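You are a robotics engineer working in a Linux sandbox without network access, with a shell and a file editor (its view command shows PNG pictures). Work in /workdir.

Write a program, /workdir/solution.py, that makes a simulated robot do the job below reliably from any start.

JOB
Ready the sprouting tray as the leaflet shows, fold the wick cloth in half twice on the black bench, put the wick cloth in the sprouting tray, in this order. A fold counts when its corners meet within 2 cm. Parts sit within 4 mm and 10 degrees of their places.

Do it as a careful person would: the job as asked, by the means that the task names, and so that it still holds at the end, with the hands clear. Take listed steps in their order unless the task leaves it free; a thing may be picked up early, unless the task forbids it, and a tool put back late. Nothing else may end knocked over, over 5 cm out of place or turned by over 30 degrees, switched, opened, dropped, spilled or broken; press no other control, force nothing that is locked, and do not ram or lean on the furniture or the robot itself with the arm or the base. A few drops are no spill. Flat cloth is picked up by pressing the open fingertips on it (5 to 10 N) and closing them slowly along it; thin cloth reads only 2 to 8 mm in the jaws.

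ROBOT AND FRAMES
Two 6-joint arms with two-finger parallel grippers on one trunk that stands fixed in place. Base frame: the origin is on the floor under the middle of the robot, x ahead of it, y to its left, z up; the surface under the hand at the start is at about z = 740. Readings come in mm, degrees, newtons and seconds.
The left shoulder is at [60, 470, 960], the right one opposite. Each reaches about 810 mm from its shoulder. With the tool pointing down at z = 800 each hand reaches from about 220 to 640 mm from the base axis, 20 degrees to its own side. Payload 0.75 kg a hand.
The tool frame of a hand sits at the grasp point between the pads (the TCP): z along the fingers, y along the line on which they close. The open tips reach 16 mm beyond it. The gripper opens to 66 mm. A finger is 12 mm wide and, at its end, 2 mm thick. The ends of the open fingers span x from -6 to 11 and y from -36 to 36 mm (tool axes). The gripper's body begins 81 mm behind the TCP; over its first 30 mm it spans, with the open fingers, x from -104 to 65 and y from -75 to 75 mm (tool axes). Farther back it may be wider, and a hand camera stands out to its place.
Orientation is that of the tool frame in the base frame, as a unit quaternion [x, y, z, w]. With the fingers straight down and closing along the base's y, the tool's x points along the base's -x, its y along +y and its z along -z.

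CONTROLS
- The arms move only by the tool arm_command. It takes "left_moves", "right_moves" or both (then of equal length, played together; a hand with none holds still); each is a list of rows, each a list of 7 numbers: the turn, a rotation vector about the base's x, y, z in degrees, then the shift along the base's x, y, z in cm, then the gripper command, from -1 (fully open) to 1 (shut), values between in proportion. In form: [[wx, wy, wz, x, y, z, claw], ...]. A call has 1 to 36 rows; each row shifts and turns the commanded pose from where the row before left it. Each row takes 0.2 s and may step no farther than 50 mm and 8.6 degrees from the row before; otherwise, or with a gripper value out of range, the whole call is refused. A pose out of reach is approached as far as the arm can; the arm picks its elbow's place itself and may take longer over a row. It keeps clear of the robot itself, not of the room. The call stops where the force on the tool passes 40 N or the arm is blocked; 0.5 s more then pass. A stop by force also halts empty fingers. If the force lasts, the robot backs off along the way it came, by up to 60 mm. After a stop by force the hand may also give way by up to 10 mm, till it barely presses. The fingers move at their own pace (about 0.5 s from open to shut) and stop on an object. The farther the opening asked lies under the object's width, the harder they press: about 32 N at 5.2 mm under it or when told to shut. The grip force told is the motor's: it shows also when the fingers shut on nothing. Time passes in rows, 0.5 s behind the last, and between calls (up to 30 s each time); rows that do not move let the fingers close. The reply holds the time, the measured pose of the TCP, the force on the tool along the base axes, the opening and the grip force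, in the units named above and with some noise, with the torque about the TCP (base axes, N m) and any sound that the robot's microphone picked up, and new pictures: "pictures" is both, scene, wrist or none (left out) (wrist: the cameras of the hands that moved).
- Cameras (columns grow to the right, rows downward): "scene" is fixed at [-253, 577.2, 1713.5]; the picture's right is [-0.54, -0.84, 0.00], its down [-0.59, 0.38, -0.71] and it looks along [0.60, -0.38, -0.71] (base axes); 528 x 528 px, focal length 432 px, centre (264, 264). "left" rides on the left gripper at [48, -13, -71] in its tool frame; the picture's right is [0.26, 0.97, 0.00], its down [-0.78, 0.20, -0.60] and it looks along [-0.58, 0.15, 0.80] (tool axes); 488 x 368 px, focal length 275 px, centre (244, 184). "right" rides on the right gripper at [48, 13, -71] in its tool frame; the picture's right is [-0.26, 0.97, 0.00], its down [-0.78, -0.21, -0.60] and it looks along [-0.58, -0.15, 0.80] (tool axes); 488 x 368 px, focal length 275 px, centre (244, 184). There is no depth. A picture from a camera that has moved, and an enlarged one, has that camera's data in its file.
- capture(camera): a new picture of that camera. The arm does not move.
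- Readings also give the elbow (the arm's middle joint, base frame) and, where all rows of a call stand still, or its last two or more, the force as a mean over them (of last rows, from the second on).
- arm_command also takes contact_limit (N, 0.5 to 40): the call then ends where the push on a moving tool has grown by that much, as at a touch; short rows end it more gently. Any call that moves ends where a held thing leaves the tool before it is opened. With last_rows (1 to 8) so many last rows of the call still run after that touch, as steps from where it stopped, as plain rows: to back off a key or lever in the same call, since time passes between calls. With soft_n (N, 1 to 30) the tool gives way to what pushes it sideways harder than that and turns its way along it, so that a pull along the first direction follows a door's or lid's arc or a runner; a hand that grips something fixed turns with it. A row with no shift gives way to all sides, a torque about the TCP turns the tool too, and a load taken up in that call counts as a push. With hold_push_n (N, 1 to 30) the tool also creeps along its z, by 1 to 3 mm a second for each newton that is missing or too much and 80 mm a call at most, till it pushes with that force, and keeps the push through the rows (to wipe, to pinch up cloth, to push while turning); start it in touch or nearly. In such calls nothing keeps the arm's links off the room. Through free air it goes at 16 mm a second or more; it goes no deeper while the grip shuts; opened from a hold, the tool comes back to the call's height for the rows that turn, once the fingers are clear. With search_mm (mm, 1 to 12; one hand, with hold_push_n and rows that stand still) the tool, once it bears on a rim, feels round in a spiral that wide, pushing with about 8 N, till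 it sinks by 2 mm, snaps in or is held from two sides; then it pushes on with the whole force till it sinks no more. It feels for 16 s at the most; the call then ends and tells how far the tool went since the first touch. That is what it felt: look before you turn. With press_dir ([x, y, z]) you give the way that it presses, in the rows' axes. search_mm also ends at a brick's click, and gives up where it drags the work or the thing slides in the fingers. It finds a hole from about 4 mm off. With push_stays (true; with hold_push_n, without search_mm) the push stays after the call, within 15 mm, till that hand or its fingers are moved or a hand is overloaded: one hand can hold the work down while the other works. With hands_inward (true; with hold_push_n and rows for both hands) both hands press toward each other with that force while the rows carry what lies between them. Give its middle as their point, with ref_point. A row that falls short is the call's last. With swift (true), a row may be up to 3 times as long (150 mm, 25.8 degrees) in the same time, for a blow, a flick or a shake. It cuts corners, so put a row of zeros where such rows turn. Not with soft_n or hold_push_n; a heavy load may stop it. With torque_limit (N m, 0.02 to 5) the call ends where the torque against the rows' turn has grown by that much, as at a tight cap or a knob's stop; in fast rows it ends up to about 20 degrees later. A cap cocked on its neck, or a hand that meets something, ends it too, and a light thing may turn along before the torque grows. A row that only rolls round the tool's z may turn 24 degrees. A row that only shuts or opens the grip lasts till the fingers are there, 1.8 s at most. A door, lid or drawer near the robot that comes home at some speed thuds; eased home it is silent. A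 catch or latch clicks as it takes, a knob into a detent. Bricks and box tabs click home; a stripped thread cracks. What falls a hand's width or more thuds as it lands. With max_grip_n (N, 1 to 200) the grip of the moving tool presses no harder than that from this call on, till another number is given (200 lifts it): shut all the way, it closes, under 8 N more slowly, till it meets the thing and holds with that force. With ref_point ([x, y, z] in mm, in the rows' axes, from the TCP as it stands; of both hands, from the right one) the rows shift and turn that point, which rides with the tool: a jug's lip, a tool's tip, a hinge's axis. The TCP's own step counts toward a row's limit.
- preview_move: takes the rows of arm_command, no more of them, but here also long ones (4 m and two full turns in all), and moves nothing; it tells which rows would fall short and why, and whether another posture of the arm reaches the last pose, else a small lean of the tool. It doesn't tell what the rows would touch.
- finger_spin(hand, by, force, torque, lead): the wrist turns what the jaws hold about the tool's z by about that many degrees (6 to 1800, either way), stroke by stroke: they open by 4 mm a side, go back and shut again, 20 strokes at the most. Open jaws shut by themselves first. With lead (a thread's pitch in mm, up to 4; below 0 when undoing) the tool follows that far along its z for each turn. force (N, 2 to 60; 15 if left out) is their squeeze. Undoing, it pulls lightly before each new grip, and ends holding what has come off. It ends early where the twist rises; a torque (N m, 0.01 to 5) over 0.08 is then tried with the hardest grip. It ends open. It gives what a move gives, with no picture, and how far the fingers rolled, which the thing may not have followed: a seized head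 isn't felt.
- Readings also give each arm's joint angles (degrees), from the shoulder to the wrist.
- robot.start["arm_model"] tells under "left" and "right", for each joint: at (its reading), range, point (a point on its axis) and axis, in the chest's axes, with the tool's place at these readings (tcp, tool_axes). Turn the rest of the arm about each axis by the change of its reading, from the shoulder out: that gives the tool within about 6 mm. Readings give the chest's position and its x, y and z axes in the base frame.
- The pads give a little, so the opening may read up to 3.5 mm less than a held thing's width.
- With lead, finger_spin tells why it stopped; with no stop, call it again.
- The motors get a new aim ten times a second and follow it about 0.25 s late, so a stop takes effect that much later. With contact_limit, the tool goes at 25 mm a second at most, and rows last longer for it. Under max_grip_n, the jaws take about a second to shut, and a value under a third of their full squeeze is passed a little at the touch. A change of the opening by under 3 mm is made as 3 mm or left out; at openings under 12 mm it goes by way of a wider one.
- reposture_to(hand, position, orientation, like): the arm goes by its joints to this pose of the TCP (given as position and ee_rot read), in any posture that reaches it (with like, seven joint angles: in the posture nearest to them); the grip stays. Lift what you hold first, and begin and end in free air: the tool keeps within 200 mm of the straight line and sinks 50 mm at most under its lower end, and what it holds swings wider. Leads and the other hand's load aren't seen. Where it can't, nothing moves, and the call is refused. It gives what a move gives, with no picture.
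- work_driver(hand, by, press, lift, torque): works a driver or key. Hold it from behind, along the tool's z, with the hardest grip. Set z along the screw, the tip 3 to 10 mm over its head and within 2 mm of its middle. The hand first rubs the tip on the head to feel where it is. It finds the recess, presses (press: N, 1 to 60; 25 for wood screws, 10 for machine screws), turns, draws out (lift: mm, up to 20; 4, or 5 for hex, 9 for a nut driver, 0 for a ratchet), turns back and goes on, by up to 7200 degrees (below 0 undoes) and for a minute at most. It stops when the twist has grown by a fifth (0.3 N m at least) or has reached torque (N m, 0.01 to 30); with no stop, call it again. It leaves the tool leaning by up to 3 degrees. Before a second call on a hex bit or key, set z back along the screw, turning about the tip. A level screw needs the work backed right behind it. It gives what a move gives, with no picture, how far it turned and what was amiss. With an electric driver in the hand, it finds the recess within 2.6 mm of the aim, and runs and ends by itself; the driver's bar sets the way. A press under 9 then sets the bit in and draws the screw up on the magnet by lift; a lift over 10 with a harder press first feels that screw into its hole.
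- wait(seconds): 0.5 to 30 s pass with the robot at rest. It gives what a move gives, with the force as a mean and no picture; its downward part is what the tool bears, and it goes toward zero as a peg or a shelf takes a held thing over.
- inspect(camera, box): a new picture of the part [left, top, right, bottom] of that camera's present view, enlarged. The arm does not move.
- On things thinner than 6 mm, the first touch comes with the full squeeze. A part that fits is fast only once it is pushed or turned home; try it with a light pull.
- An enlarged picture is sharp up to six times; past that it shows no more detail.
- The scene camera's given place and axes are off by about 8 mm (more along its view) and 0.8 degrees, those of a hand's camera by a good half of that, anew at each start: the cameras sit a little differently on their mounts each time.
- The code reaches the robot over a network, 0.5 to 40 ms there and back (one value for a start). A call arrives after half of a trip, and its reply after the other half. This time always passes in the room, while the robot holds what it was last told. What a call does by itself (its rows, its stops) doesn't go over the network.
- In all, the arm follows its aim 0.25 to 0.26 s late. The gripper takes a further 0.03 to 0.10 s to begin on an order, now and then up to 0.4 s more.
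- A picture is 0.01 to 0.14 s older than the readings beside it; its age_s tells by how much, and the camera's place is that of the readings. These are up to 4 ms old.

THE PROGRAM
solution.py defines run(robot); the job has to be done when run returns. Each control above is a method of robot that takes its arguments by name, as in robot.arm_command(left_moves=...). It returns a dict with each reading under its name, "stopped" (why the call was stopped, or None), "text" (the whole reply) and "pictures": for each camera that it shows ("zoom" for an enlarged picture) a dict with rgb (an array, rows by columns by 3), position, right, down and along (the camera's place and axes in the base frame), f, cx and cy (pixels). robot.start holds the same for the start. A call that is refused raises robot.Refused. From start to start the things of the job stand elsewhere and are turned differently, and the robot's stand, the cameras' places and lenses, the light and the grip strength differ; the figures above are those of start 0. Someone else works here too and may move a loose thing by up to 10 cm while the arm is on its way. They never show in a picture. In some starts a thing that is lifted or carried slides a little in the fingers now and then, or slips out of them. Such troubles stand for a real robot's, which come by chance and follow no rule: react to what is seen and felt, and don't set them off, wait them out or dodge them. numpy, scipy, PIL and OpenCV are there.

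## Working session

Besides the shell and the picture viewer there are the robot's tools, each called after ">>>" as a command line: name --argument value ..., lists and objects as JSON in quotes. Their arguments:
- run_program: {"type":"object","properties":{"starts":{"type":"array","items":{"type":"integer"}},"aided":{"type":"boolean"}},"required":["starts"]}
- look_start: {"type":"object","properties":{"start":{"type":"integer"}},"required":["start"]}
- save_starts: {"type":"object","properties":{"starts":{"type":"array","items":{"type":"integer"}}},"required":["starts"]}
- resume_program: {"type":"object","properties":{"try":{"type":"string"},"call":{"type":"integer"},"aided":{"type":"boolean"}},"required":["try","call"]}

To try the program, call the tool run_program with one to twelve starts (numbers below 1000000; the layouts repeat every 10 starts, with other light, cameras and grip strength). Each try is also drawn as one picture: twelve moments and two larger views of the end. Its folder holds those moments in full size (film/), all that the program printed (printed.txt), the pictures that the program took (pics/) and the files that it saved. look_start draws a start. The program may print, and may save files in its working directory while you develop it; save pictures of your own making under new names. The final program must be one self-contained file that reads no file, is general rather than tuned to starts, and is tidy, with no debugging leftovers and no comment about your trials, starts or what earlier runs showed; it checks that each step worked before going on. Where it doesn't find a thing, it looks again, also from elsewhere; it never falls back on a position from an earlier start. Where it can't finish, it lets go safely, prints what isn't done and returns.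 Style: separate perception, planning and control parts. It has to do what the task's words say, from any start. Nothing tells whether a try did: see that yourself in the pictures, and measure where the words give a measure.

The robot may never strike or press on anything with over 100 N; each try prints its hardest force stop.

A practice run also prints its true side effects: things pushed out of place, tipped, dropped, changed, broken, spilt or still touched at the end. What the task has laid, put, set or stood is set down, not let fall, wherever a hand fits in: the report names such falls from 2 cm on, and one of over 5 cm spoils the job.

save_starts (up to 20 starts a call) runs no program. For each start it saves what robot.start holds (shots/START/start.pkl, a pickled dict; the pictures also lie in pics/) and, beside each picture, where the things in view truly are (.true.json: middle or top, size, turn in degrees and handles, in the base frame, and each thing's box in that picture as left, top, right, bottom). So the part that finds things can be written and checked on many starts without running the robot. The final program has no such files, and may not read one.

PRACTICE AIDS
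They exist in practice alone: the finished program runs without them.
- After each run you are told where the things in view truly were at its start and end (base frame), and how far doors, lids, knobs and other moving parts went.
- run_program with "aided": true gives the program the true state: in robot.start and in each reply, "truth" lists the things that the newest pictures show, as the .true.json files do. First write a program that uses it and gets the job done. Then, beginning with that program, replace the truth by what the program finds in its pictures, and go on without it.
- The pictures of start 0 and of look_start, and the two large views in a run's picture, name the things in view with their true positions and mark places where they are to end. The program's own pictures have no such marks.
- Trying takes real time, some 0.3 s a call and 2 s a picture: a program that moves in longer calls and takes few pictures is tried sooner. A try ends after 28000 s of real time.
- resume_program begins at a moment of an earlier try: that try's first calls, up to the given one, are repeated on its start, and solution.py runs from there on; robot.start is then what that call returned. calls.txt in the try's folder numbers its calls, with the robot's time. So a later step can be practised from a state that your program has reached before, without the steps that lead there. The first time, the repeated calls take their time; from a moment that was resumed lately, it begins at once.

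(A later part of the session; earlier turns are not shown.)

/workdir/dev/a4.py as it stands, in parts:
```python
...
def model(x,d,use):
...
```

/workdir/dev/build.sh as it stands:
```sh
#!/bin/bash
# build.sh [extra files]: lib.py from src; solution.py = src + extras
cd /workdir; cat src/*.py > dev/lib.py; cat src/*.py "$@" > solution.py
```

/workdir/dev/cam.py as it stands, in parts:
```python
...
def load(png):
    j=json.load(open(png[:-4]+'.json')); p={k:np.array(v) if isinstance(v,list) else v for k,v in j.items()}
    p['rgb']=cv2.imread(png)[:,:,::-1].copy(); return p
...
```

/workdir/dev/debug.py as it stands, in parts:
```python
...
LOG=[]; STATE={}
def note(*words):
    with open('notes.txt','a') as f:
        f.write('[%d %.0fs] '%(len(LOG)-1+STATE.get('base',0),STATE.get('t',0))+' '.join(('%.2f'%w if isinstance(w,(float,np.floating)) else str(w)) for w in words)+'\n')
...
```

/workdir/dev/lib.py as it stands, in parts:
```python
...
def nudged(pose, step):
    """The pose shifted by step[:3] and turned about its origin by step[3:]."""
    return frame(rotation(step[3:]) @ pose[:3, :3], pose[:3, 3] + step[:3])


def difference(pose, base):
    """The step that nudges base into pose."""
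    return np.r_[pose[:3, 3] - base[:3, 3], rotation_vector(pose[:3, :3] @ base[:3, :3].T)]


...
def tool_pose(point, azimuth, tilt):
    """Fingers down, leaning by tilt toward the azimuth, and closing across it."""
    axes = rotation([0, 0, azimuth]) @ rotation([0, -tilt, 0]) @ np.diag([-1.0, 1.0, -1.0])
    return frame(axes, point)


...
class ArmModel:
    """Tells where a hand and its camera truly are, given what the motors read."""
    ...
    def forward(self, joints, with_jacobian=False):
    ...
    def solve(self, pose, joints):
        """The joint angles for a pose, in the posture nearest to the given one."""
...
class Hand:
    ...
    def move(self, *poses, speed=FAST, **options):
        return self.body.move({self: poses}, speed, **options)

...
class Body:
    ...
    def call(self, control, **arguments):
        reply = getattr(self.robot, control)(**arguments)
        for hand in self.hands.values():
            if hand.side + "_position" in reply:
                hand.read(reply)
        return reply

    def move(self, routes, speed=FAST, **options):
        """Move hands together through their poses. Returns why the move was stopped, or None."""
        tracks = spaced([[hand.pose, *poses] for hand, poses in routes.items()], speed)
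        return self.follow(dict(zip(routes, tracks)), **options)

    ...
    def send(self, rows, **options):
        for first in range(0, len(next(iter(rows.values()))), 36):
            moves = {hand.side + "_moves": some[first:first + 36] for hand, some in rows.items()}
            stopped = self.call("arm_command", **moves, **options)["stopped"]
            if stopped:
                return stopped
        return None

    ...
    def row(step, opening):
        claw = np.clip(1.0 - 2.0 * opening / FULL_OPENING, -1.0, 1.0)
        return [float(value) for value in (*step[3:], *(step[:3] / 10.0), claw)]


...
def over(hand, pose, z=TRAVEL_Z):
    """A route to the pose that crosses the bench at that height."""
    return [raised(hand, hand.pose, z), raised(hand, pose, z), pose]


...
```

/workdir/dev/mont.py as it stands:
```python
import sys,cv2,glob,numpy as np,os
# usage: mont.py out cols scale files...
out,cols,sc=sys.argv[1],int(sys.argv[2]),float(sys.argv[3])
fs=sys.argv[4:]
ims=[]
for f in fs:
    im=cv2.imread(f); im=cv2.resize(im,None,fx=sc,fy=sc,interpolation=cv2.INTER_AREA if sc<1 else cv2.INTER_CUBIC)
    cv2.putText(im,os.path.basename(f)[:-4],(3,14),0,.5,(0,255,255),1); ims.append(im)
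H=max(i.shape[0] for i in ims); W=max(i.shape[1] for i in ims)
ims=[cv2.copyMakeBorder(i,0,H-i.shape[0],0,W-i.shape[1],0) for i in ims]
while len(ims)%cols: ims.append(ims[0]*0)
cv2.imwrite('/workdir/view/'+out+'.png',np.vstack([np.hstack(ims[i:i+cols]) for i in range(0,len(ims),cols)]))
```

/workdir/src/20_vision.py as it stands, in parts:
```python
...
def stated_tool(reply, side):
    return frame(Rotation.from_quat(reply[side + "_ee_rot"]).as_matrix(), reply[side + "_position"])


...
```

>>> run_program --starts '[2]' --aided true

```text
start 2: the program ran to its end; ended at 259 s after 180 calls; force stops 0; side effects: none; picture: runs/011_start2/film.png
truly, at the start (base frame, mm): sprouting tray middle [506.0, -405.0, 753.0], turned -101.0 degrees; drip feeder middle [607.0, 220.0, 789.0], turned -91.0 degrees; dial thermometer middle [415.0, 224.0, 769.0], turned -91.0 degrees; name stake middle [511.0, 222.0, 774.0], turned -91.0 degrees; moisture meter middle [463.0, 223.0, 769.0], turned -91.0 degrees; drip feeder middle [559.0, 221.0, 789.0], turned -91.0 degrees; wick cloth middle [486.0, -56.0, 740.0], its own corners [[325.0, 97.0, 741.0], [333.0, -206.0, 741.0], [637.0, -203.0, 741.0], [629.0, 99.0, 741.0]], 100% lying open; black bench top [615.0, -95.0, 740.0], turned -90.0 degrees; sprouting tray top [485.0, -401.0, 744.0], turned -101.0 degrees; leaflet middle [778.0, -296.0, 873.0], turned -90.0 degrees; socket block middle [511.0, 222.0, 753.0], turned -91.0 degrees
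truly, at the end (base frame, mm): sprouting tray middle [499.0, -394.0, 753.0], turned -102.0 degrees; drip feeder middle [625.0, -326.0, 789.0], turned -102.0 degrees; dial thermometer middle [616.0, -371.0, 769.0], turned -102.0 degrees; name stake middle [607.0, -416.0, 774.0], turned -101.0 degrees; moisture meter middle [595.0, -454.0, 777.0], turned -115.0 degrees; drip feeder middle [588.0, -506.0, 789.0], turned -102.0 degrees; wick cloth middle [486.0, -56.0, 740.0], its own corners [[327.0, 97.0, 741.0], [333.0, -205.0, 741.0], [637.0, -203.0, 741.0], [629.0, 99.0, 741.0]], 100% lying open; sprouting tray top [478.0, -390.0, 744.0], turned -102.0 degrees; socket block middle [511.0, 223.0, 753.0], turned -91.0 degrees; leaflet middle [778.0, -296.0, 873.0], turned -90.0 degrees
```

```bash
cd /workdir; cat runs/011_start2/notes.txt | cut -c1-150; cat runs/011_start2/printed.txt | head
```

```text
[0 0s] == survey
[19 26s] calibrated left 6 [-0.  -0.2  0.2  5.2 -0.8 -0.8  0.1 -0.1] 2.16 [506.6 205.  740. ] [0.72, 0.76, 0.89, 0.87, 0.83, 0.76]
[19 26s] calibrated right 6 [-0.  -0.   0.1  1.3 -0.1  2.1 -0.   0. ] 0.85 [ 613.  -421.4  740. ] [0.71, 0.82, 0.81, 0.9, 0.88, 0.87]
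[19 26s] == done survey {'left': array([-0. , -0.2,  0.2,  5.2, -0.8, -0.8,  0.1, -0.1]), 'right': array([-0. , -0. ,  0.1,  1.3, -0.1,  2.1, -0. ,  0
[19 26s] == fetch
[22 34s]   locate socket block [ 0.1 -0.5 -0.9 -0.4 -0.5  0. ] 111 0.90
[24 35s]   locate socket block [ 0.3  1.2 -0.3  0.4 -0.4 -0.1] 168 0.73
[26 41s] rack gripped 47.70 [ 0.3 -0.4  1.2 -0.2 -0.1  0.3]
[27 43s] rack lifted [ 0.3  0.4 -2.1  0.4 -0.1 -0.7] [  2.   -1.1 -10.5]
[28 47s] rack carried [ 3.1  2.2  0.4  1.  -1.1 -0. ] [-11.1  17.7  -1.8]
[29 48s] rack low [-0.7  0.3  2.3  0.2  0.1  0.2] [-4.9  4.6 -1.9]
[30 49s] rack down [-0.5 -0.2 -1.7 -0.4  0.6  0.5] [ 5.4 -9.9  7.1]
[33 52s]   locate socket block [-0.9 -1.3 -1.5  0.  -0.4  0.3] 95 0.85
[36 59s] == done fetch 
[36 59s] == feeder1
[38 65s]   locate socket block [ 0.9  0.1 -1.6  0.1 -0.1  0. ] 73 0.67
[40 67s]   locate socket block failed
[45 74s] settled True [ 0.3 -0.1 -0.7  0.3 -0.4  0. ]
[46 76s] drip feeder gripped 30.50 [-1.4 -1.1 -1.1 -0.2  0.1 -0. ]
[49 82s]   held [-2.4 -0.7  2.7 -0.2  0.   0. ] 74 0.86
[49 82s]   locate sprouting tray [-0.2 -0.1  0.   0.   0.   0.1] 91 0.88
[51 84s]   held [-0.2 -0.1  0.6 -0.2 -0.2  0. ] 78 0.93
[51 84s]   locate sprouting tray [ 0.7  0.3  0.4 -0.1 -0.1 -0.5] 105 0.82
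[53 86s] settled True [-0.3 -0.5 -1.   0.2 -0.  -0.1]
[54 87s]   down [ 0.2 -0.  14.1 -0.  -0.1 -0.1] [ 1.5 -0.6  2.8]
[55 88s]   down [ 0.6 -0.5  1.4 -0.2 -0.6 -0.2] [-0.4 -0.4  6.1]
[58 91s]   locate sprouting tray [-0.8 -0.3 -0.3  0.1  0.8  0.3] 201 0.80
[58 91s] seated None
[58 91s] == done feeder1 
[58 91s] == feeder2
[60 96s]   locate socket block [-2.1 -1.1  1.  -0.4  0.2 -1.1] 84 0.79
[62 98s]   locate socket block [-0.1  0.1  0.3 -0.1  0.3  0.1] 116 0.83
[70 106s] settled False [ 0.4  0.3 -0.   0.2 -0.  -0. ]
[71 108s] drip feeder gripped 30.70 [ 0.6  2.5  5.   0.8  0.3 -0.4]
[74 113s]   held part not seen
[74 113s]   locate sprouting tray [ 0.5 -0.4 -0.7 -0.2 -0.4  0.1] 77 1.00
[76 116s]   held part not seen
[76 116s]   locate sprouting tray [-0.   0.6  1.   0.1 -0.6  0.1] 103 0.89
[83 122s] settled False [ 0.1  0.4  0.8 -0.2  0.3  0.2]
[84 123s]   down [-0.  -0.2 12.7 -0.1  0.1  0.3] [0.6 0.1 5.3]
[85 124s]   down [-0.3 -1.  -3.9 -0.2  0.  -0.1] [ 1.2 -1.3  3.6]
[88 127s]   locate sprouting tray [ 0.3  1.5 -0.2  0.1  0.5  0.1] 296 0.92
[88 127s] seated (array([-0.1, -0. ,  0.1,  0.1, -0.1, -0. ]), 52, 0.8)
[88 127s] == done feeder2 
[88 127s] == red
[90 130s]   locate socket block [-1.5 -0.8 -0.3  0.1 -0.4  0. ] 248 0.85
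[92 132s]   locate socket block [-0.2 -0.3 -0.2  0.3  0.3 -0.1] 179 0.75
[93 135s] settled True [ 0.4 -0.1 -0.6 -0.1 -0.2  0.1]
[94 137s] dial thermometer gripped 28.60 [ 1.8  0.9  0.3 -0.1 -0.2 -0.5]
[97 143s]   held [ 1.1  0.2  0.8  1.8 -1.8 -0. ] 46 0.56
[97 143s]   locate sprouting tray [ 1.  -0.7 -0.8 -0.  -0.1  0.1] 91 0.87
[99 145s]   held [-1.3 -0.5 -0.4 -1.6  4.1 -0.1] 52 0.57
[99 145s]   locate sprouting tray [-0.7 -0.3  1.3 -0.6 -0.1 -0.3] 111 0.93
[100 147s] settled True [-0.3  0.1 -1.7  0.1  0.5 -0.4]
[101 148s]   down [ 0.5  0.3 16.9  0.5 -0.1 -0.8] [-3.5 -0.9  7.1]
[102 150s]   down [ 1.5  0.  -0.3  0.5 -0.3 -0.8] [-0.3  0.5  7.3]
[105 153s]   locate sprouting tray [ 0.8  0.3 -0.6  0.4  0.5  0. ] 211 0.95
[105 153s] seated (array([ 0.1, -0. , -0.1, -0.1,  0.1,  0. ]), 64, 0.9411764705882353)
[105 153s] == done red 
[105 153s] == purple
[107 158s]   locate socket block [ 1.3  0.7  0.6  0.  -0.4  0.5] 159 0.90
[109 159s]   locate socket block [-0.4  0.2 -0.2  0.   0.1  0.2] 114 0.74
[117 167s] settled False [-0.6  0.6  1.  -0.1 -0.1 -0. ]
[118 169s] moisture meter gripped 28.70 [ 4.9  0.   7.5  0.2 -0.7 -0.6]
[121 175s]   held part not seen
[121 175s]   locate sprouting tray [ 0.4  0.3 -0.6  0.2 -0.3 -0.4] 66 0.97
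[123 178s]   held part not seen
[123 178s]   locate sprouting tray [-0.6  1.   1.9  0.5  0.3  0.4] 89 0.95
[130 183s] settled False [ 0.2 -0.7 -1.2  0.1 -0.  -0.1]
[131 184s]   down [ 1.2 -0.  18.7  0.1 -0.5 -0.1] [-6.  -0.9  9.1]
[132 186s]   down [ 14.  -10.6  15.8  -0.4  -3.    0.4] [ 2.2 -3.3 19. ]
[135 188s]   held part not seen
[135 188s]   locate sprouting tray [-9.4  8.2 -1.5 -0.6 -0.2 -0.5] 67 0.92
[136 191s] settled True [ 0.4 -0.6  1.8 -0.1  0.1  0.6]
[137 192s]   down [ 0.9 -1.2 16.8 -0.3 -0.5  0.6] [-3.6 -1.4  6.1]
[138 194s]   down [ 3.3 -3.7  2.4 -0.4 -1.2  0.5] [ 1.9 -1.5  7.5]
[141 196s]   locate sprouting tray [-0.2  0.1  0.4  0.3 -0.3  0.1] 81 0.58
[141 196s] seated None
[141 196s] == done purple 
[141 196s] == stake
[143 202s]   locate socket block [ 4.2 -5.5 -1.6 -0.4  0.2 -2. ] 116 0.98
[145 204s]   locate socket block [ 0.5  0.7 -0.2  0.2 -0.2 -0.1] 109 0.96
[147 206s] settled True [ 0.  -0.3 -0.3  0.  -0.1 -0. ]
[148 208s] name stake gripped 28.80 [ 0.6 -0.7 -0.7 -0.4 -0.  -0.3]
[151 214s]   held [-0.6 -0.7  2.2 -0.1 -1.1 -0.1] 47 0.90
[151 214s]   locate sprouting tray [ 0.2 -0.1 -0.8 -0.2  0.4 -0. ] 194 0.73
[153 220s]   held [-0.3  0.   0.6 -0.4 -0.6 -0.1] 42 0.81
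[153 220s]   locate sprouting tray [-0.5 -0.1  0.7 -0.   0.5 -0. ] 107 0.62
[156 224s] settled True [-0.6  0.  -0.2  0.1  0.4 -0.3]
[157 225s]   down [-3.7 -1.1  8.5 -0.1  1.  -0.2] [-8.2 -0.7  2. ]
[158 226s]   down [ 1.8  0.2  1.4  0.1  0.7 -0.2] [-11.4  -1.8   3.6]
[161 229s]   locate sprouting tray [ 2.2 -0.5 -1.  -0.2 -0.4 -0.2] 252 0.73
[161 229s] seated (array([-0.2,  0.3, -0. , -0.1, -0. ,  0.2]), 33, 0.9705882352941176)
[161 229s] == done stake 
[161 229s] == return
[165 239s]   locate socket block [-11.  -19.2  -0.6  -0.2   0.3  -1.9] 50 0.98
[167 241s]   locate socket block [-0.7 -0.6  0.4  0.  -0.1  0.1] 60 1.00
[169 242s]   locate socket block [ 1.7  0.7 -1.2 -0.1 -0.1 -0. ] 56 0.97
[173 248s] rack gripped 47.70 [ 2.4 -0.2  1.9 -0.1 -0.  -0. ]
[174 250s] rack lifted [ 4.2  2.1 -1.6  1.  -1.1 -0.3] [ 0.5 -0.4 -9.1]
[175 253s] rack carried [-2.1 -5.4  8.6 -1.4  0.7 -0. ] [ 9.9 -7.  -7.9]
[176 255s] rack low [-0.2  0.1  7.8 -0.4  0.  -0.4] [ 0.6 -0.8 -0.8]
[177 256s] rack down [-1.8  1.8 -0.3 -0.   0.4  0.6] [-7.9  7.1  8.9]
[180 259s]   locate socket block [-0.5  0.2 -0.3 -0.   0.9  0.6] 59 1.00
[180 259s] == done return 
```

```bash
cd /workdir/dev && cat > cmd.py <<'E'
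from util import *
run,h,a,b=sys.argv[1],sys.argv[2],int(sys.argv[3]),int(sys.argv[4])
L=pickle.load(open(f'/workdir/runs/{run}/log.pkl','rb'))
st=L[0][2]; m=ArmModel(st,h); C=stated_tool(st,h); prev=C
np.set_printoptions(precision=1)
for i,(n,k,o) in enumerate(L):
    rows=k.get(h+'_moves',[])
    for r in rows: C=nudged(C,np.r_[np.array(r[3:6])*10,r[:3]])
    if h+'_position' in o and n!='capture' and n!='inspect':
        T=stated_tool(o,h); q=m.solve(T,np.array(o[h+'_joint angles'])[m.JOINTS]); qc=m.solve(C,q)
        if a<=i<=b: print(i,len(rows),'T',T[:3,3],'moved',difference(T,prev)[:3],'C-T',difference(C,T)[:3],'dq',np.round(qc-q,2).tolist(),'F',o[h+'_ft_force'],o[h+'_width'])
        prev=T
E
python3 cmd.py 011_start2 right 60 72; python3 cmd.py 011_start2 right 106 132
```

```text
61 2 T [498.1   4.7 849.3] moved [ 19.6   3.2 -27.6] C-T [3.5 2.6 5. ] dq [-0.26, 0.55, -2.06, 0.86, 0.79, -0.65] F [-9.7, -11.9, 0.0] 50.5
63 11 T [522.8   9.7 806.6] moved [ 24.7   5.  -42.7] C-T [4.1 1.8 5.2] dq [-0.28, 1.11, -3.28, 0.94, 1.72, -1.12] F [-10.3, -13.6, 2.9] 50.5
64 1 T [524.9  10.1 807.2] moved [2.1 0.4 0.6] C-T [4.  1.8 5.9] dq [-0.33, 0.62, -2.42, 0.99, 1.01, -0.69] F [-10.4, -13.4, 2.5] 50.5
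65 1 T [523.3   9.7 805.4] moved [-1.6 -0.4 -1.8] C-T [3.1 0.8 6.2] dq [-0.28, 0.65, -2.6, 0.98, 1.66, -0.9] F [-2.9, -3.8, 0.6] 50.5
66 1 T [523.5   8.2 804.7] moved [ 0.2 -1.5 -0.7] C-T [4.1 1.2 7.7] dq [-0.34, 0.8, -3.2, 1.16, 1.93, -1.19] F [3.8, 5.5, 0.0] 50.5
67 1 T [523.9   8.  807.3] moved [ 0.4 -0.2  2.6] C-T [2.5 4.  6.6] dq [-0.12, 0.92, -3.17, 1.12, 1.48, -1.2] F [-9.8, -12.9, 1.9] 50.5
68 1 T [524.8  12.4 809.9] moved [0.9 4.4 2.6] C-T [2.  2.1 4.4] dq [-0.16, 0.8, -2.56, 1.02, 1.39, -0.77] F [1.5, 2.8, 1.5] 50.5
69 1 T [523.    6.5 801.7] moved [-1.8 -5.9 -8.2] C-T [ 2.   5.2 20.4] dq [0.02, -0.79, -2.24, 0.98, 1.62, -0.52] F [11.6, 14.6, -4.7] 50.5
70 1 T [524.2   9.8 807.1] moved [1.2 3.3 5.4] C-T [ 2.2 10.  26.6] dq [0.18, -0.73, -3.31, 1.29, 1.56, -0.65] F [0.3, 0.0, -4.2] 50.5
71 3 T [524.4  11.9 812.1] moved [0.2 2.1 5. ] C-T [ 2.   7.9 21.6] dq [0.19, -0.94, -1.84, 0.53, 0.56, -0.44] F [1.0, 1.9, -2.6] 30.7
72 8 T [523.9  11.2 837.1] moved [-0.5 -0.7 25. ] C-T [ 1.7  6.9 28.2] dq [0.19, -1.56, -1.76, 0.39, 0.82, -0.22] F [0.1, 1.6, -5.4] 30.7
106 16 T [353.5  13.5 876.8] moved [-234.8  408.8   14.9] C-T [0.5 3.2 0.3] dq [-0.37, -0.2, -0.18, 1.46, -0.84, 0.53] F [-4.1, -9.8, 1.1] 47.5
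108 3 T [379.9  -0.6 817.5] moved [ 26.4 -14.1 -59.3] C-T [ 2.5  3.8 13.4] dq [-0.44, -1.89, 0.7, 1.11, -1.21, 0.31] F [6.7, 14.8, -1.8] 47.5
110 6 T [381.7  -3.7 800. ] moved [  1.8  -3.1 -17.5] C-T [ 2.9 -0.2 -2.1] dq [-0.65, 0.17, -0.26, 1.15, -0.52, -0.28] F [0.2, 1.3, 2.6] 47.5
111 1 T [383.4  -4.9 797.5] moved [ 1.7 -1.2 -2.5] C-T [2.9 3.1 1.6] dq [-0.57, 0.14, -1.03, 1.41, -0.29, -0.56] F [-5.6, -11.7, 1.6] 47.5
112 1 T [383.5  -2.7 796.7] moved [ 0.1  2.2 -0.8] C-T [3.  3.  1.9] dq [-0.58, -0.3, -0.22, 1.32, -1.0, -0.44] F [-7.5, -13.5, 1.4] 47.5
113 1 T [383.6  -2.5 796.5] moved [ 0.1  0.2 -0.2] C-T [2.9 0.1 2.9] dq [-0.58, -0.4, -0.09, 0.96, -0.31, -0.36] F [1.7, 5.4, 0.5] 47.5
114 1 T [383.2  -6.3 795. ] moved [-0.4 -3.8 -1.5] C-T [-0.5  6.8 16.2] dq [-0.02, -1.93, 0.21, 1.14, -0.59, -0.16] F [6.8, 15.2, -4.6] 47.5
115 1 T [382.8  -3.5 800. ] moved [-0.4  2.8  5. ] C-T [ 0.1 10.  17.4] dq [0.1, -1.81, -0.23, 1.0, -0.98, 0.0] F [-0.1, -0.7, -3.2] 47.5
116 1 T [381.7  -5.1 794.1] moved [-1.1 -1.6 -5.9] C-T [-0.4  6.2 11.1] dq [0.02, -1.13, -0.3, 0.9, -0.34, 0.09] F [6.9, 12.8, -2.9] 47.5
117 1 T [382.5  -3.4 798.9] moved [0.8 1.7 4.8] C-T [4.3 3.8 9.1] dq [-0.61, -0.69, -0.84, 1.22, -0.26, 0.13] F [-4.4, -8.1, 0.6] 47.5
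118 3 T [388.   -4.  805.4] moved [ 5.5 -0.6  6.5] C-T [-1.2  4.4  2.6] dq [-0.21, -0.46, -0.1, 1.58, -0.76, 0.02] F [1.3, 0.0, 2.7] 28.7
119 8 T [386.4  -5.3 832. ] moved [-1.6 -1.3 26.6] C-T [ 1.5  7.9 19.8] dq [-0.21, -1.83, -0.74, 1.32, -0.43, -0.31] F [1.6, 2.2, -4.0] 28.7
120 17 T [ 599.5 -459.9  899.4] moved [ 213.1 -454.6   67.4] C-T [ 2.7 -2.   1.4] dq [-0.54, 0.19, -0.75, 0.98, 0.01, -0.65] F [-9.9, -0.8, -1.2] 28.7
122 6 T [ 610.2 -466.4  832.8] moved [ 10.7  -6.5 -66.6] C-T [ 2.7 -3.6 -0.8] dq [-0.66, 0.3, -0.52, 0.8, -0.36, -0.43] F [-4.9, 0.6, 3.3] 28.7
124 1 T [ 611.3 -466.9  828.9] moved [ 1.1 -0.5 -3.9] C-T [ 3.2 -2.9 -0.5] dq [-0.66, 0.53, -1.15, 1.36, 0.26, -1.09] F [-6.0, -0.8, 2.4] 28.7
125 1 T [ 609.3 -467.6  828. ] moved [-2.  -0.7 -0.9] C-T [ 3.1 -2.8  0.1] dq [-0.55, 0.47, -1.07, 0.93, 0.29, -0.57] F [-7.0, -0.6, 1.3] 28.7
126 1 T [ 610.4 -468.3  827.4] moved [ 1.1 -0.7 -0.6] C-T [ 4.7 -2.   1.4] dq [-0.53, 0.31, -0.99, 0.92, -0.23, -0.23] F [-9.9, -2.2, 1.6] 28.7
127 1 T [ 611.8 -465.8  826.7] moved [ 1.4  2.5 -0.7] C-T [ 3.3 -2.7  1.5] dq [-0.56, 0.27, -0.99, 1.02, 0.22, -0.68] F [-4.7, -0.1, 1.1] 28.7
128 1 T [ 610.4 -467.9  827. ] moved [-1.4 -2.1  0.3] C-T [ 2.6 -3.2  1.6] dq [-0.52, 0.22, -0.86, 0.7, 0.32, -0.42] F [-5.5, 0.7, 1.7] 28.7
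129 1 T [ 610.8 -467.8  827. ] moved [0.4 0.1 0. ] C-T [ 3.4 -1.5  1.3] dq [-0.54, 0.19, -0.83, 1.28, -0.1, -0.81] F [-5.6, -0.6, 1.0] 28.7
130 1 T [ 610.9 -467.8  827. ] moved [0.1 0.  0. ] C-T [ 3.3 -0.9  1.1] dq [-0.54, 0.18, -0.8, 1.49, -0.17, -0.92] F [-5.8, -0.3, 1.8] 28.7
131 3 T [ 611.5 -467.1  823.9] moved [ 0.6  0.7 -3.1] C-T [ -1.4   2.6 -10.9] dq [-0.05, 1.12, -0.14, 1.14, -0.5, -0.58] F [-6.0, -0.9, 9.1] 28.7
132 6 T [ 621.7 -476.9  821.1] moved [10.2 -9.8 -2.8] C-T [-13.2  12.9 -28.9] dq [1.0, 2.34, 0.75, 2.2, 0.19, 0.1] F [2.2, -3.3, 19.0] 28.8
```

```bash
cd /workdir/dev && cat > cmd2.py <<'E'
from util import *
run,h,a,b=sys.argv[1],sys.argv[2],int(sys.argv[3]),int(sys.argv[4])
L=pickle.load(open(f'/workdir/runs/{run}/log.pkl','rb'))
st=L[0][2]; m=ArmModel(st,h); C=stated_tool(st,h); pq=pc=None; pt=0
f=lambda v:' '.join('%5.2f'%x for x in v)
for i,(n,k,o) in enumerate(L):
    rows=k.get(h+'_moves',[])
    for r in rows: C=nudged(C,np.r_[np.array(r[3:6])*10,r[:3]])
    if h+'_position' in o:
        T=stated_tool(o,h); q=m.solve(T,np.array(o[h+'_joint angles'])[m.JOINTS]); qc=m.solve(C,q)
        if a<=i<=b: print(i,n[:3],len(rows),'%.1f'%(o['time_s']-pt),'| cmd',f(qc-pc),'| got',f(q-pq),'| off',f(qc-q),'| raw',f(np.array(o[h+'_joint angles'])-pj))
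        pq,pc,pt,pj=q,qc,o['time_s'],np.array(o[h+'_joint angles'])
E
python3 cmd2.py 011_start2 right 61 72; python3 cmd2.py 011_start2 right 108 119;  python3 cmd2.py 011_start2 right 122 131
```

```text
61 arm 2 1.9 | cmd -1.97  6.18 -6.84  1.64  0.17 -0.86 | got -1.64  6.04 -6.56  1.48  0.08 -0.58 | off -0.26  0.55 -2.06  0.86  0.79 -0.65 | raw -1.60  6.10  0.00 -6.60  1.40  0.20 -0.50
63 arm 11 3.0 | cmd -1.82  9.91 -11.45  1.29  0.55 -3.22 | got -1.80  9.35 -10.22  1.21 -0.39 -2.75 | off -0.28  1.11 -3.28  0.94  1.72 -1.12 | raw -1.80  9.30  0.00 -10.10  1.20 -0.50 -2.70
64 arm 1 0.7 | cmd -0.00  0.01 -0.01 -0.62 -0.43  0.35 | got  0.05  0.49 -0.87 -0.68  0.28 -0.09 | off -0.33  0.62 -2.42  0.99  1.01 -0.69 | raw  0.00  0.40  0.00 -0.90 -0.50  0.20 -0.20
65 arm 1 0.8 | cmd  0.00 -0.04  0.07  0.62  0.71 -0.35 | got -0.05 -0.06  0.25  0.62  0.06 -0.13 | off -0.28  0.65 -2.60  0.98  1.66 -0.90 | raw -0.10  0.10  0.00  0.20  0.50  0.10 -0.20
66 arm 1 0.7 | cmd -0.11  0.23 -0.65  0.08  0.60 -0.26 | got -0.05  0.07 -0.05 -0.10  0.33  0.04 | off -0.34  0.80 -3.20  1.16  1.93 -1.19 | raw  0.00 -0.10  0.00  0.00  0.00  0.30  0.00
67 arm 1 0.7 | cmd  0.18  0.17 -0.64  0.20  0.27 -0.32 | got -0.04  0.05 -0.66  0.24  0.72 -0.32 | off -0.12  0.92 -3.17  1.12  1.48 -1.20 | raw  0.00  0.10  0.00 -0.50  0.00  0.60 -0.10
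68 arm 1 0.9 | cmd  0.00  0.01 -0.02  0.26 -0.70 -0.13 | got  0.04  0.13 -0.63  0.36 -0.61 -0.55 | off -0.16  0.80 -2.56  1.02  1.39 -0.77 | raw  0.00  0.30  0.00 -1.00  0.60 -0.30 -0.70
69 arm 1 0.7 | cmd  0.17 -1.53  1.62 -0.72  0.43  0.77 | got -0.02  0.06  1.30 -0.68  0.19  0.52 | off  0.02 -0.79 -2.24  0.98  1.62 -0.52 | raw  0.00 -0.10  0.00  1.50 -0.80  0.00  0.60
70 arm 1 0.7 | cmd  0.16 -0.11 -1.65  0.63 -0.26 -0.02 | got  0.00 -0.17 -0.58  0.32 -0.20  0.11 | off  0.18 -0.73 -3.31  1.29  1.56 -0.65 | raw  0.00  0.00  0.00 -1.00  0.40  0.10  0.00
71 arm 3 1.6 | cmd -0.00 -0.01  0.01 -0.00 -0.01  0.00 | got -0.01  0.20 -1.45  0.76  0.99 -0.21 | off  0.19 -0.94 -1.84  0.53  0.56 -0.44 | raw  0.00  0.00  0.00 -0.90  0.60  0.60  0.00
72 arm 8 2.2 | cmd  0.00 -1.85 -2.48  0.97  4.29 -2.28 | got -0.00 -1.22 -2.57  1.11  4.03 -2.50 | off  0.19 -1.56 -1.76  0.39  0.82 -0.22 | raw  0.00 -1.30  0.00 -2.50  1.10  4.00 -2.40
108 arm 3 1.3 | cmd -3.51 -4.15 16.45  0.64 -17.34  3.78 | got -3.44 -2.46 15.57  1.00 -16.97  4.00 | off -0.44 -1.89  0.70  1.11 -1.21  0.31 | raw -3.40 -2.30  0.00 15.30  0.90 -16.70  4.10
110 arm 6 3.0 | cmd -0.34  2.43  1.93 -0.88 -2.84  0.18 | got -0.12  0.37  2.90 -0.92 -3.53  0.77 | off -0.65  0.17 -0.26  1.15 -0.52 -0.28 | raw -0.10  0.30  0.00  2.90 -0.80 -3.60  0.70
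111 arm 1 0.8 | cmd -0.20  0.84 -2.04  0.60  1.20 -0.74 | got -0.28  0.87 -1.28  0.35  0.98 -0.46 | off -0.57  0.14 -1.03  1.41 -0.29 -0.56 | raw -0.30  0.80  0.00 -1.10  0.30  0.90 -0.40
112 arm 1 0.7 | cmd -0.00  0.00  0.00  0.19 -0.59 -0.05 | got  0.01  0.44 -0.80  0.28  0.12 -0.17 | off -0.58 -0.30 -0.22  1.32 -1.00 -0.44 | raw  0.00  0.50  0.00 -1.00  0.30  0.20 -0.30
113 arm 1 0.7 | cmd  0.00 -0.02  0.01 -0.36  0.73  0.06 | got -0.00  0.08 -0.13  0.00  0.04 -0.02 | off -0.58 -0.40 -0.09  0.96 -0.31 -0.36 | raw  0.00  0.00  0.00  0.00  0.00  0.00  0.00
114 arm 1 0.8 | cmd  0.57 -1.96  1.61 -0.33 -0.62  0.16 | got  0.01 -0.43  1.31 -0.51 -0.33 -0.03 | off -0.02 -1.93  0.21  1.14 -0.59 -0.16 | raw  0.00 -0.30  0.00  1.20 -0.50 -0.20  0.00
115 arm 1 0.7 | cmd  0.10 -0.12 -1.14  0.48  0.01  0.13 | got -0.02 -0.25 -0.70  0.63  0.39 -0.03 | off  0.10 -1.81 -0.23  1.00 -0.98  0.00 | raw  0.00 -0.30  0.00 -0.70  0.50  0.30  0.00
116 arm 1 0.7 | cmd  0.12  0.71  1.21 -0.75 -0.42  0.15 | got  0.20  0.03  1.28 -0.65 -1.06  0.07 | off  0.02 -1.13 -0.30  0.90 -0.34  0.09 | raw  0.20  0.00  0.00  1.40 -0.60 -1.10  0.00
117 arm 1 0.8 | cmd -0.64  0.54 -1.72  0.48  1.05  0.14 | got -0.01  0.10 -1.18  0.16  0.97  0.09 | off -0.61 -0.69 -0.84  1.22 -0.26  0.13 | raw  0.00  0.00  0.00 -1.00  0.10  0.90  0.10
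118 arm 3 1.8 | cmd  0.00  0.00 -0.00  0.00  0.00 -0.00 | got -0.40 -0.23 -0.74 -0.36  0.50  0.11 | off -0.21 -0.46 -0.10  1.58 -0.76  0.02 | raw -0.40 -0.10  0.00 -1.00 -0.30  0.60  0.20
119 arm 8 2.2 | cmd  0.00 -3.52 -1.70  0.32  3.71 -1.81 | got -0.00 -2.15 -1.06  0.57  3.39 -1.48 | off -0.21 -1.83 -0.74  1.32 -0.43 -0.31 | raw -0.10 -2.20  0.00 -1.00  0.60  3.30 -1.50
122 arm 6 2.6 | cmd -0.55  7.22  1.61 -4.23 -8.41  5.09 | got -0.43  7.11  1.37 -4.05 -8.04  4.87 | off -0.66  0.30 -0.52  0.80 -0.36 -0.43 | raw -0.50  7.10  0.00  1.30 -3.90 -8.00  4.70
124 arm 1 1.5 | cmd -0.31  0.56 -0.54  1.12 -0.28 -0.90 | got -0.31  0.33  0.09  0.57 -0.90 -0.25 | off -0.66  0.53 -1.15  1.36  0.26 -1.09 | raw -0.20  0.40  0.00  0.00  0.50 -0.80 -0.10
125 arm 1 0.7 | cmd  0.00 -0.01  0.01  0.07  0.62 -0.05 | got -0.11  0.06 -0.08  0.50  0.58 -0.57 | off -0.55  0.47 -1.07  0.93  0.29 -0.57 | raw -0.20  0.10  0.00  0.00  0.60  0.50 -0.70
126 arm 1 0.7 | cmd  0.00  0.00 -0.01 -0.35 -0.73  0.25 | got -0.02  0.16 -0.08 -0.35 -0.21 -0.08 | off -0.53  0.31 -0.99  0.92 -0.23 -0.23 | raw  0.00  0.10  0.00 -0.10 -0.40 -0.20  0.10
127 arm 1 0.8 | cmd  0.00  0.00 -0.00  0.65 -0.18 -0.38 | got  0.03  0.04 -0.00  0.56 -0.63  0.07 | off -0.56  0.27 -0.99  1.02  0.22 -0.68 | raw  0.00  0.00  0.00  0.00  0.60 -0.60 -0.10
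128 arm 1 0.7 | cmd  0.00 -0.00  0.00 -0.64  0.83  0.34 | got -0.04  0.05 -0.13 -0.32  0.73  0.08 | off -0.52  0.22 -0.86  0.70  0.32 -0.42 | raw  0.00  0.00  0.00  0.00 -0.50  0.70  0.20
129 arm 1 0.7 | cmd  0.00  0.00 -0.00  0.48 -0.49 -0.29 | got  0.03  0.03 -0.03 -0.11 -0.07  0.10 | off -0.54  0.19 -0.83  1.28 -0.10 -0.81 | raw  0.00  0.00  0.00 -0.10  0.00 -0.10  0.00
130 arm 1 0.8 | cmd  0.00 -0.00  0.00  0.21 -0.05 -0.12 | got -0.00  0.02 -0.03  0.01  0.01 -0.01 | off -0.54  0.18 -0.80  1.49 -0.17 -0.92 | raw  0.00  0.10  0.00  0.00  0.00 -0.10  0.00
131 arm 3 1.1 | cmd  0.56  1.15  1.01 -0.72 -1.18  0.95 | got  0.07  0.21  0.35 -0.37 -0.85  0.62 | off -0.05  1.12 -0.14  1.14 -0.50 -0.58 | raw  0.10  0.20  0.00  0.30 -0.30 -0.80  0.60
```

```bash
cd /workdir && cat > dev/x1.py <<'E'
RESUME=None
PLAN=['exp']
def exp(job):
    h=job.right; b=job.body
    def rec(tag):
        o=LOG[-1][2]; note(tag,np.array(o['right_joint angles'])[ArmModel.JOINTS].tolist(),o['right_position'])
    for place,az,tilt in(([523,10,880],5,16),([610,-460,880],-50,24)):
        pose=tool_pose(place,az,tilt)
        h.move(*over(h,pose)); rec('arrive')
        for k in range(3): b.call('wait',seconds=0.5); rec('  w')
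        for j,d in((2,1.5),(2,-1.5),(2,-.5),(2,.5),(2,.5),(1,1.5),(1,.5),(1,-1.),(1,-1.),(0,.5),(0,-.5),(0,-.5),(4,.5),(4,-.5),(4,-.5),(3,.5),(3,-.5),(3,-.5)):
            q=h.joints.copy(); q2=q.copy(); q2[j]+=d
            b.send({h:[b.row(difference(h.model.forward(q2),h.model.forward(q)),66.)]}); rec('step %d %.1f'%(j,d))
            for k in range(2): b.call('wait',seconds=0.5); rec('  w')
E
dev/build.sh dev/debug.py dev/x1.py
```

```text
(no output)
```

>>> run_program --starts '[2]'

```text
start 2: the program ran to its end; ended at 115 s after 116 calls; force stops 0; side effects: none; picture: runs/012_start2/film.png
truly, at the start (base frame, mm): sprouting tray middle [506.0, -405.0, 753.0], turned -101.0 degrees; drip feeder middle [607.0, 220.0, 789.0], turned -91.0 degrees; dial thermometer middle [415.0, 224.0, 769.0], turned -91.0 degrees; name stake middle [511.0, 222.0, 774.0], turned -91.0 degrees; moisture meter middle [463.0, 223.0, 769.0], turned -91.0 degrees; drip feeder middle [559.0, 221.0, 789.0], turned -91.0 degrees; wick cloth middle [486.0, -56.0, 740.0], its own corners [[325.0, 97.0, 741.0], [333.0, -206.0, 741.0], [637.0, -203.0, 741.0], [629.0, 99.0, 741.0]], 100% lying open; black bench top [615.0, -95.0, 740.0], turned -90.0 degrees; sprouting tray top [485.0, -401.0, 744.0], turned -101.0 degrees; leaflet middle [778.0, -296.0, 873.0], turned -90.0 degrees; socket block middle [511.0, 222.0, 753.0], turned -91.0 degrees
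truly, at the end (base frame, mm): sprouting tray middle [506.0, -405.0, 753.0], turned -101.0 degrees; drip feeder middle [607.0, 220.0, 789.0], turned -91.0 degrees; dial thermometer middle [415.0, 224.0, 769.0], turned -91.0 degrees; name stake middle [511.0, 222.0, 774.0], turned -91.0 degrees; moisture meter middle [463.0, 223.0, 769.0], turned -91.0 degrees; drip feeder middle [559.0, 221.0, 789.0], turned -91.0 degrees; wick cloth middle [486.0, -56.0, 740.0], its own corners [[325.0, 97.0, 741.0], [333.0, -206.0, 741.0], [637.0, -203.0, 741.0], [629.0, 99.0, 741.0]], 100% lying open; black bench top [615.0, -95.0, 740.0], turned -90.0 degrees; leaflet middle [778.0, -296.0, 873.0], turned -90.0 degrees; socket block middle [511.0, 222.0, 753.0], turned -91.0 degrees
```

```bash
cd /workdir/dev && cat > a9.py <<'E'
import re,numpy as np,sys
np.set_printoptions(precision=1,suppress=True)
prev=None
for l in open('/workdir/runs/012_start2/notes.txt'):
    m=re.match(r'\[.*?\] (.*?) (\[.*?\]) (\[.*\])',l)
    if not m: continue
    tag,q,p=m.group(1),np.array(eval(m.group(2))),np.array(eval(m.group(3)))
    if tag!='  w':
        print(); print(tag,end=' ')
        j=int(tag.split()[1]) if tag!='arrive' else None
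        if j is None: print(q,end=' ')
    if prev is not None: print('| %s %s'%('%.1f'%(q-prev[0])[j] if j is not None else q-prev[0],p-prev[1]),end=' ')
    prev=q,p
E
python3 a9.py
```

```text
arrive [ 49.4  63.   24.  -11.3  78.8  44.4] | [0.  0.1 0.  0.  0.  0. ] [ 0.  -0.1 -1.4] | [0.  0.1 0.  0.  0.  0. ] [0.1 0.  0. ] | [0. 0. 0. 0. 0. 0.] [ 0.1  0.  -0.1] 
step 2 1.5 | 2.8 [ -3.5  -4.3 -16.8] | 0.0 [-0.2 -0.3  0. ] | 0.0 [ 0.1 -0.1  0.1] 
step 2 -1.5 | -2.1 [ 2.4  3.5 10.9] | -0.2 [ 0.  -0.2  0.5] | 0.1 [0.4 0.1 0.2] 
step 2 -0.5 | 0.3 [ 1.1  1.2 -5. ] | 0.1 [ 0.  -0.1 -0.5] | 0.1 [ 0.1 -0.1  0.1] 
step 2 0.5 | -0.1 [-0.5 -1.7 -0.1] | 0.0 [0.1 0.1 0.1] | 0.0 [0.1 0.  0.2] 
step 2 0.5 | 0.1 [-1.7 -1.7 -1.2] | 0.0 [0.1 0.  0.2] | 0.0 [0.1 0.1 0.1] 
step 1 1.5 | -0.1 [-0.4  0.2 -6.9] | 0.0 [-0.5 -1.1 -3.7] | 0.0 [ 0.  -0.1 -0.2] 
step 1 0.5 | 0.3 [-0.7 -0.5 -2.2] | 0.0 [ 0.  -0.1 -0.1] | 0.0 [ 0.1  0.  -0.2] 
step 1 -1.0 | 0.9 [1.2 0.4 4.7] | -0.1 [-0.1  0.9 -2.1] | 0.0 [ 0.   0.  -0.1] 
step 1 -1.0 | -0.2 [0.3 0.  2.5] | -0.1 [ 0.2  0.1 -0.2] | 0.0 [0.  0.  0.2] 
step 0 0.5 | 0.0 [-0.4 -0.3  1.1] | 0.0 [-0.2  0.3  0.4] | 0.0 [-0.1  0.1  0.3] 
step 0 -0.5 | 0.0 [0.5 0.7 2.7] | 0.0 [0.2 0.1 0.1] | 0.0 [0.  0.  0.2] 
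step 0 -0.5 | -0.4 [ 3.4 -3.3 -3.8] | -0.1 [-0.7 -0.9 -2.1] | 0.0 [ 0.1 -0.1  0.1] 
step 4 0.5 | 1.6 [-0.4 -2.1  4.6] | 0.1 [0.1 0.  0.4] | 0.0 [0.1 0.2 0.3] 
step 4 -0.5 | -1.1 [ 1.5  2.  -0.8] | 0.1 [-0.2 -0.3  0.2] | 0.0 [0.1 0.  0.2] 
step 4 -0.5 | 0.0 [1.5 2.1 4.9] | -0.3 [-0.1  0.3 -1.4] | 0.0 [ 0.  -0.1  0. ] 
step 3 0.5 | 0.0 [-0.7 -0.7 -3.4] | 0.0 [0. 0. 0.] | 0.0 [-0.1 -0.1  0.1] 
step 3 -0.5 | 0.0 [-0.2 -0.3  0. ] | 0.0 [0.1 0.  0.2] | 0.0 [ 0.2 -0.1  0.3] 
step 3 -0.5 | -0.3 [ 0.5 -0.4  0.7] | 0.0 [0.2 0.1 0.4] | 0.0 [0.2 0.1 0.4] 
arrive [  8.9  34.1  75.3 -25.1  59.6  69.2] | [-39.9 -29.6  50.  -13.6 -18.2  24.4] [  97.5 -444.4   40.6] | [ 0.   0.1  0.   0.  -0.1  0. ] [ 0.   0.  -0.4] | [0. 0. 0. 0. 0. 0.] [-0.6 -0.1 -0.5] | [0.  0.  0.1 0.  0.  0. ] [-0.1  0.  -0.3] 
step 2 1.5 | 1.6 [-6.8 -1.3 -8.7] | 0.1 [-0.6 -0.1 -0.7] | 0.0 [-0.1  0.  -0.2] 
step 2 -1.5 | -0.4 [2.8 0.5 2.2] | 0.0 [0.4 0.1 0.2] | -0.1 [0.1 0.  0.1] 
step 2 -0.5 | -1.1 [4.1 0.5 5.8] | 0.0 [0.2 0.  0. ] | 0.0 [ 0.1 -0.1  0. ] 
step 2 0.5 | 0.0 [0.3 0.3 0.2] | 0.0 [ 0.  -0.1 -0.2] | 0.0 [-0.1 -0.1 -0.2] 
step 2 0.5 | 0.5 [-2.2 -0.4 -2.9] | 0.1 [-0.3 -0.2 -0.5] | 0.1 [-0.3 -0.3 -0.4] 
step 1 1.5 | 1.3 [ -1.3  -0.2 -11.5] | 0.0 [-0.1 -0.1 -0.4] | 0.0 [-0.1  0.  -0.1] 
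step 1 0.5 | 0.3 [-0.5  0.3 -3.4] | 0.0 [-0.1 -0.3 -0.5] | 0.1 [-0.4 -0.1 -0.3] 
step 1 -1.0 | 0.0 [-0.8 -0.1 -0.1] | 0.0 [0. 0. 0.] | 0.0 [ 0.1 -0.1  0.1] 
step 1 -1.0 | -0.2 [-0.4 -0.3  1.1] | -0.2 [1.  0.4 2.2] | 0.0 [0.  0.  0.2] 
step 0 0.5 | 0.1 [0.1 1.  0.3] | 0.0 [0.1 0.1 0.2] | 0.0 [0.  0.1 0.3] 
step 0 -0.5 | 0.0 [0.5 0.2 0.4] | 0.0 [0.3 0.  0.2] | 0.0 [ 0.  -0.1  0.1] 
step 0 -0.5 | -0.4 [-0.2 -4.2  0.2] | 0.0 [-0.3 -0.5  0.3] | 0.0 [0.  0.  0.2] 
step 4 0.5 | 0.2 [-0.6 -0.1 -0.1] | 0.0 [-0.1 -0.2  0.1] | 0.0 [0.  0.  0.1] 
step 4 -0.5 | 0.1 [-0.5 -0.3  0.1] | -0.4 [1.5 0.6 0.3] | 0.0 [ 0.  -0.1  0.1] 
step 4 -0.5 | -0.3 [0.8 0.  0.2] | 0.0 [0.2 0.  0.2] | 0.0 [0.  0.  0.2] 
step 3 0.5 | 0.3 [-0.6  0.5 -0.3] | 0.1 [1.  0.5 0.1] | 0.0 [-0.1 -0.1  0.1] 
step 3 -0.5 | -0.1 [ 0.1 -0.3  0.2] | 0.0 [ 0.  -0.1  0.1] | 0.0 [-0.2  0.4  0.4] 
step 3 -0.5 | -0.7 [-0.6 -2.3  0.4] | 0.0 [ 0.1 -0.1  0.3] | 0.0 [0.1 0.  0.2] 
```

```bash
cd /workdir && ls runs/011_start2/pics/*zoom.png; P=runs/011_start2/pics; python3 dev/mont.py a 3 1.3 $(ls $P/*zoom.png)
```

```text
runs/011_start2/pics/064_zoom.png
runs/011_start2/pics/094_zoom.png
runs/011_start2/pics/120_zoom.png
runs/011_start2/pics/148_zoom.png
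runs/011_start2/pics/161_zoom.png
runs/011_start2/pics/181_zoom.png
```

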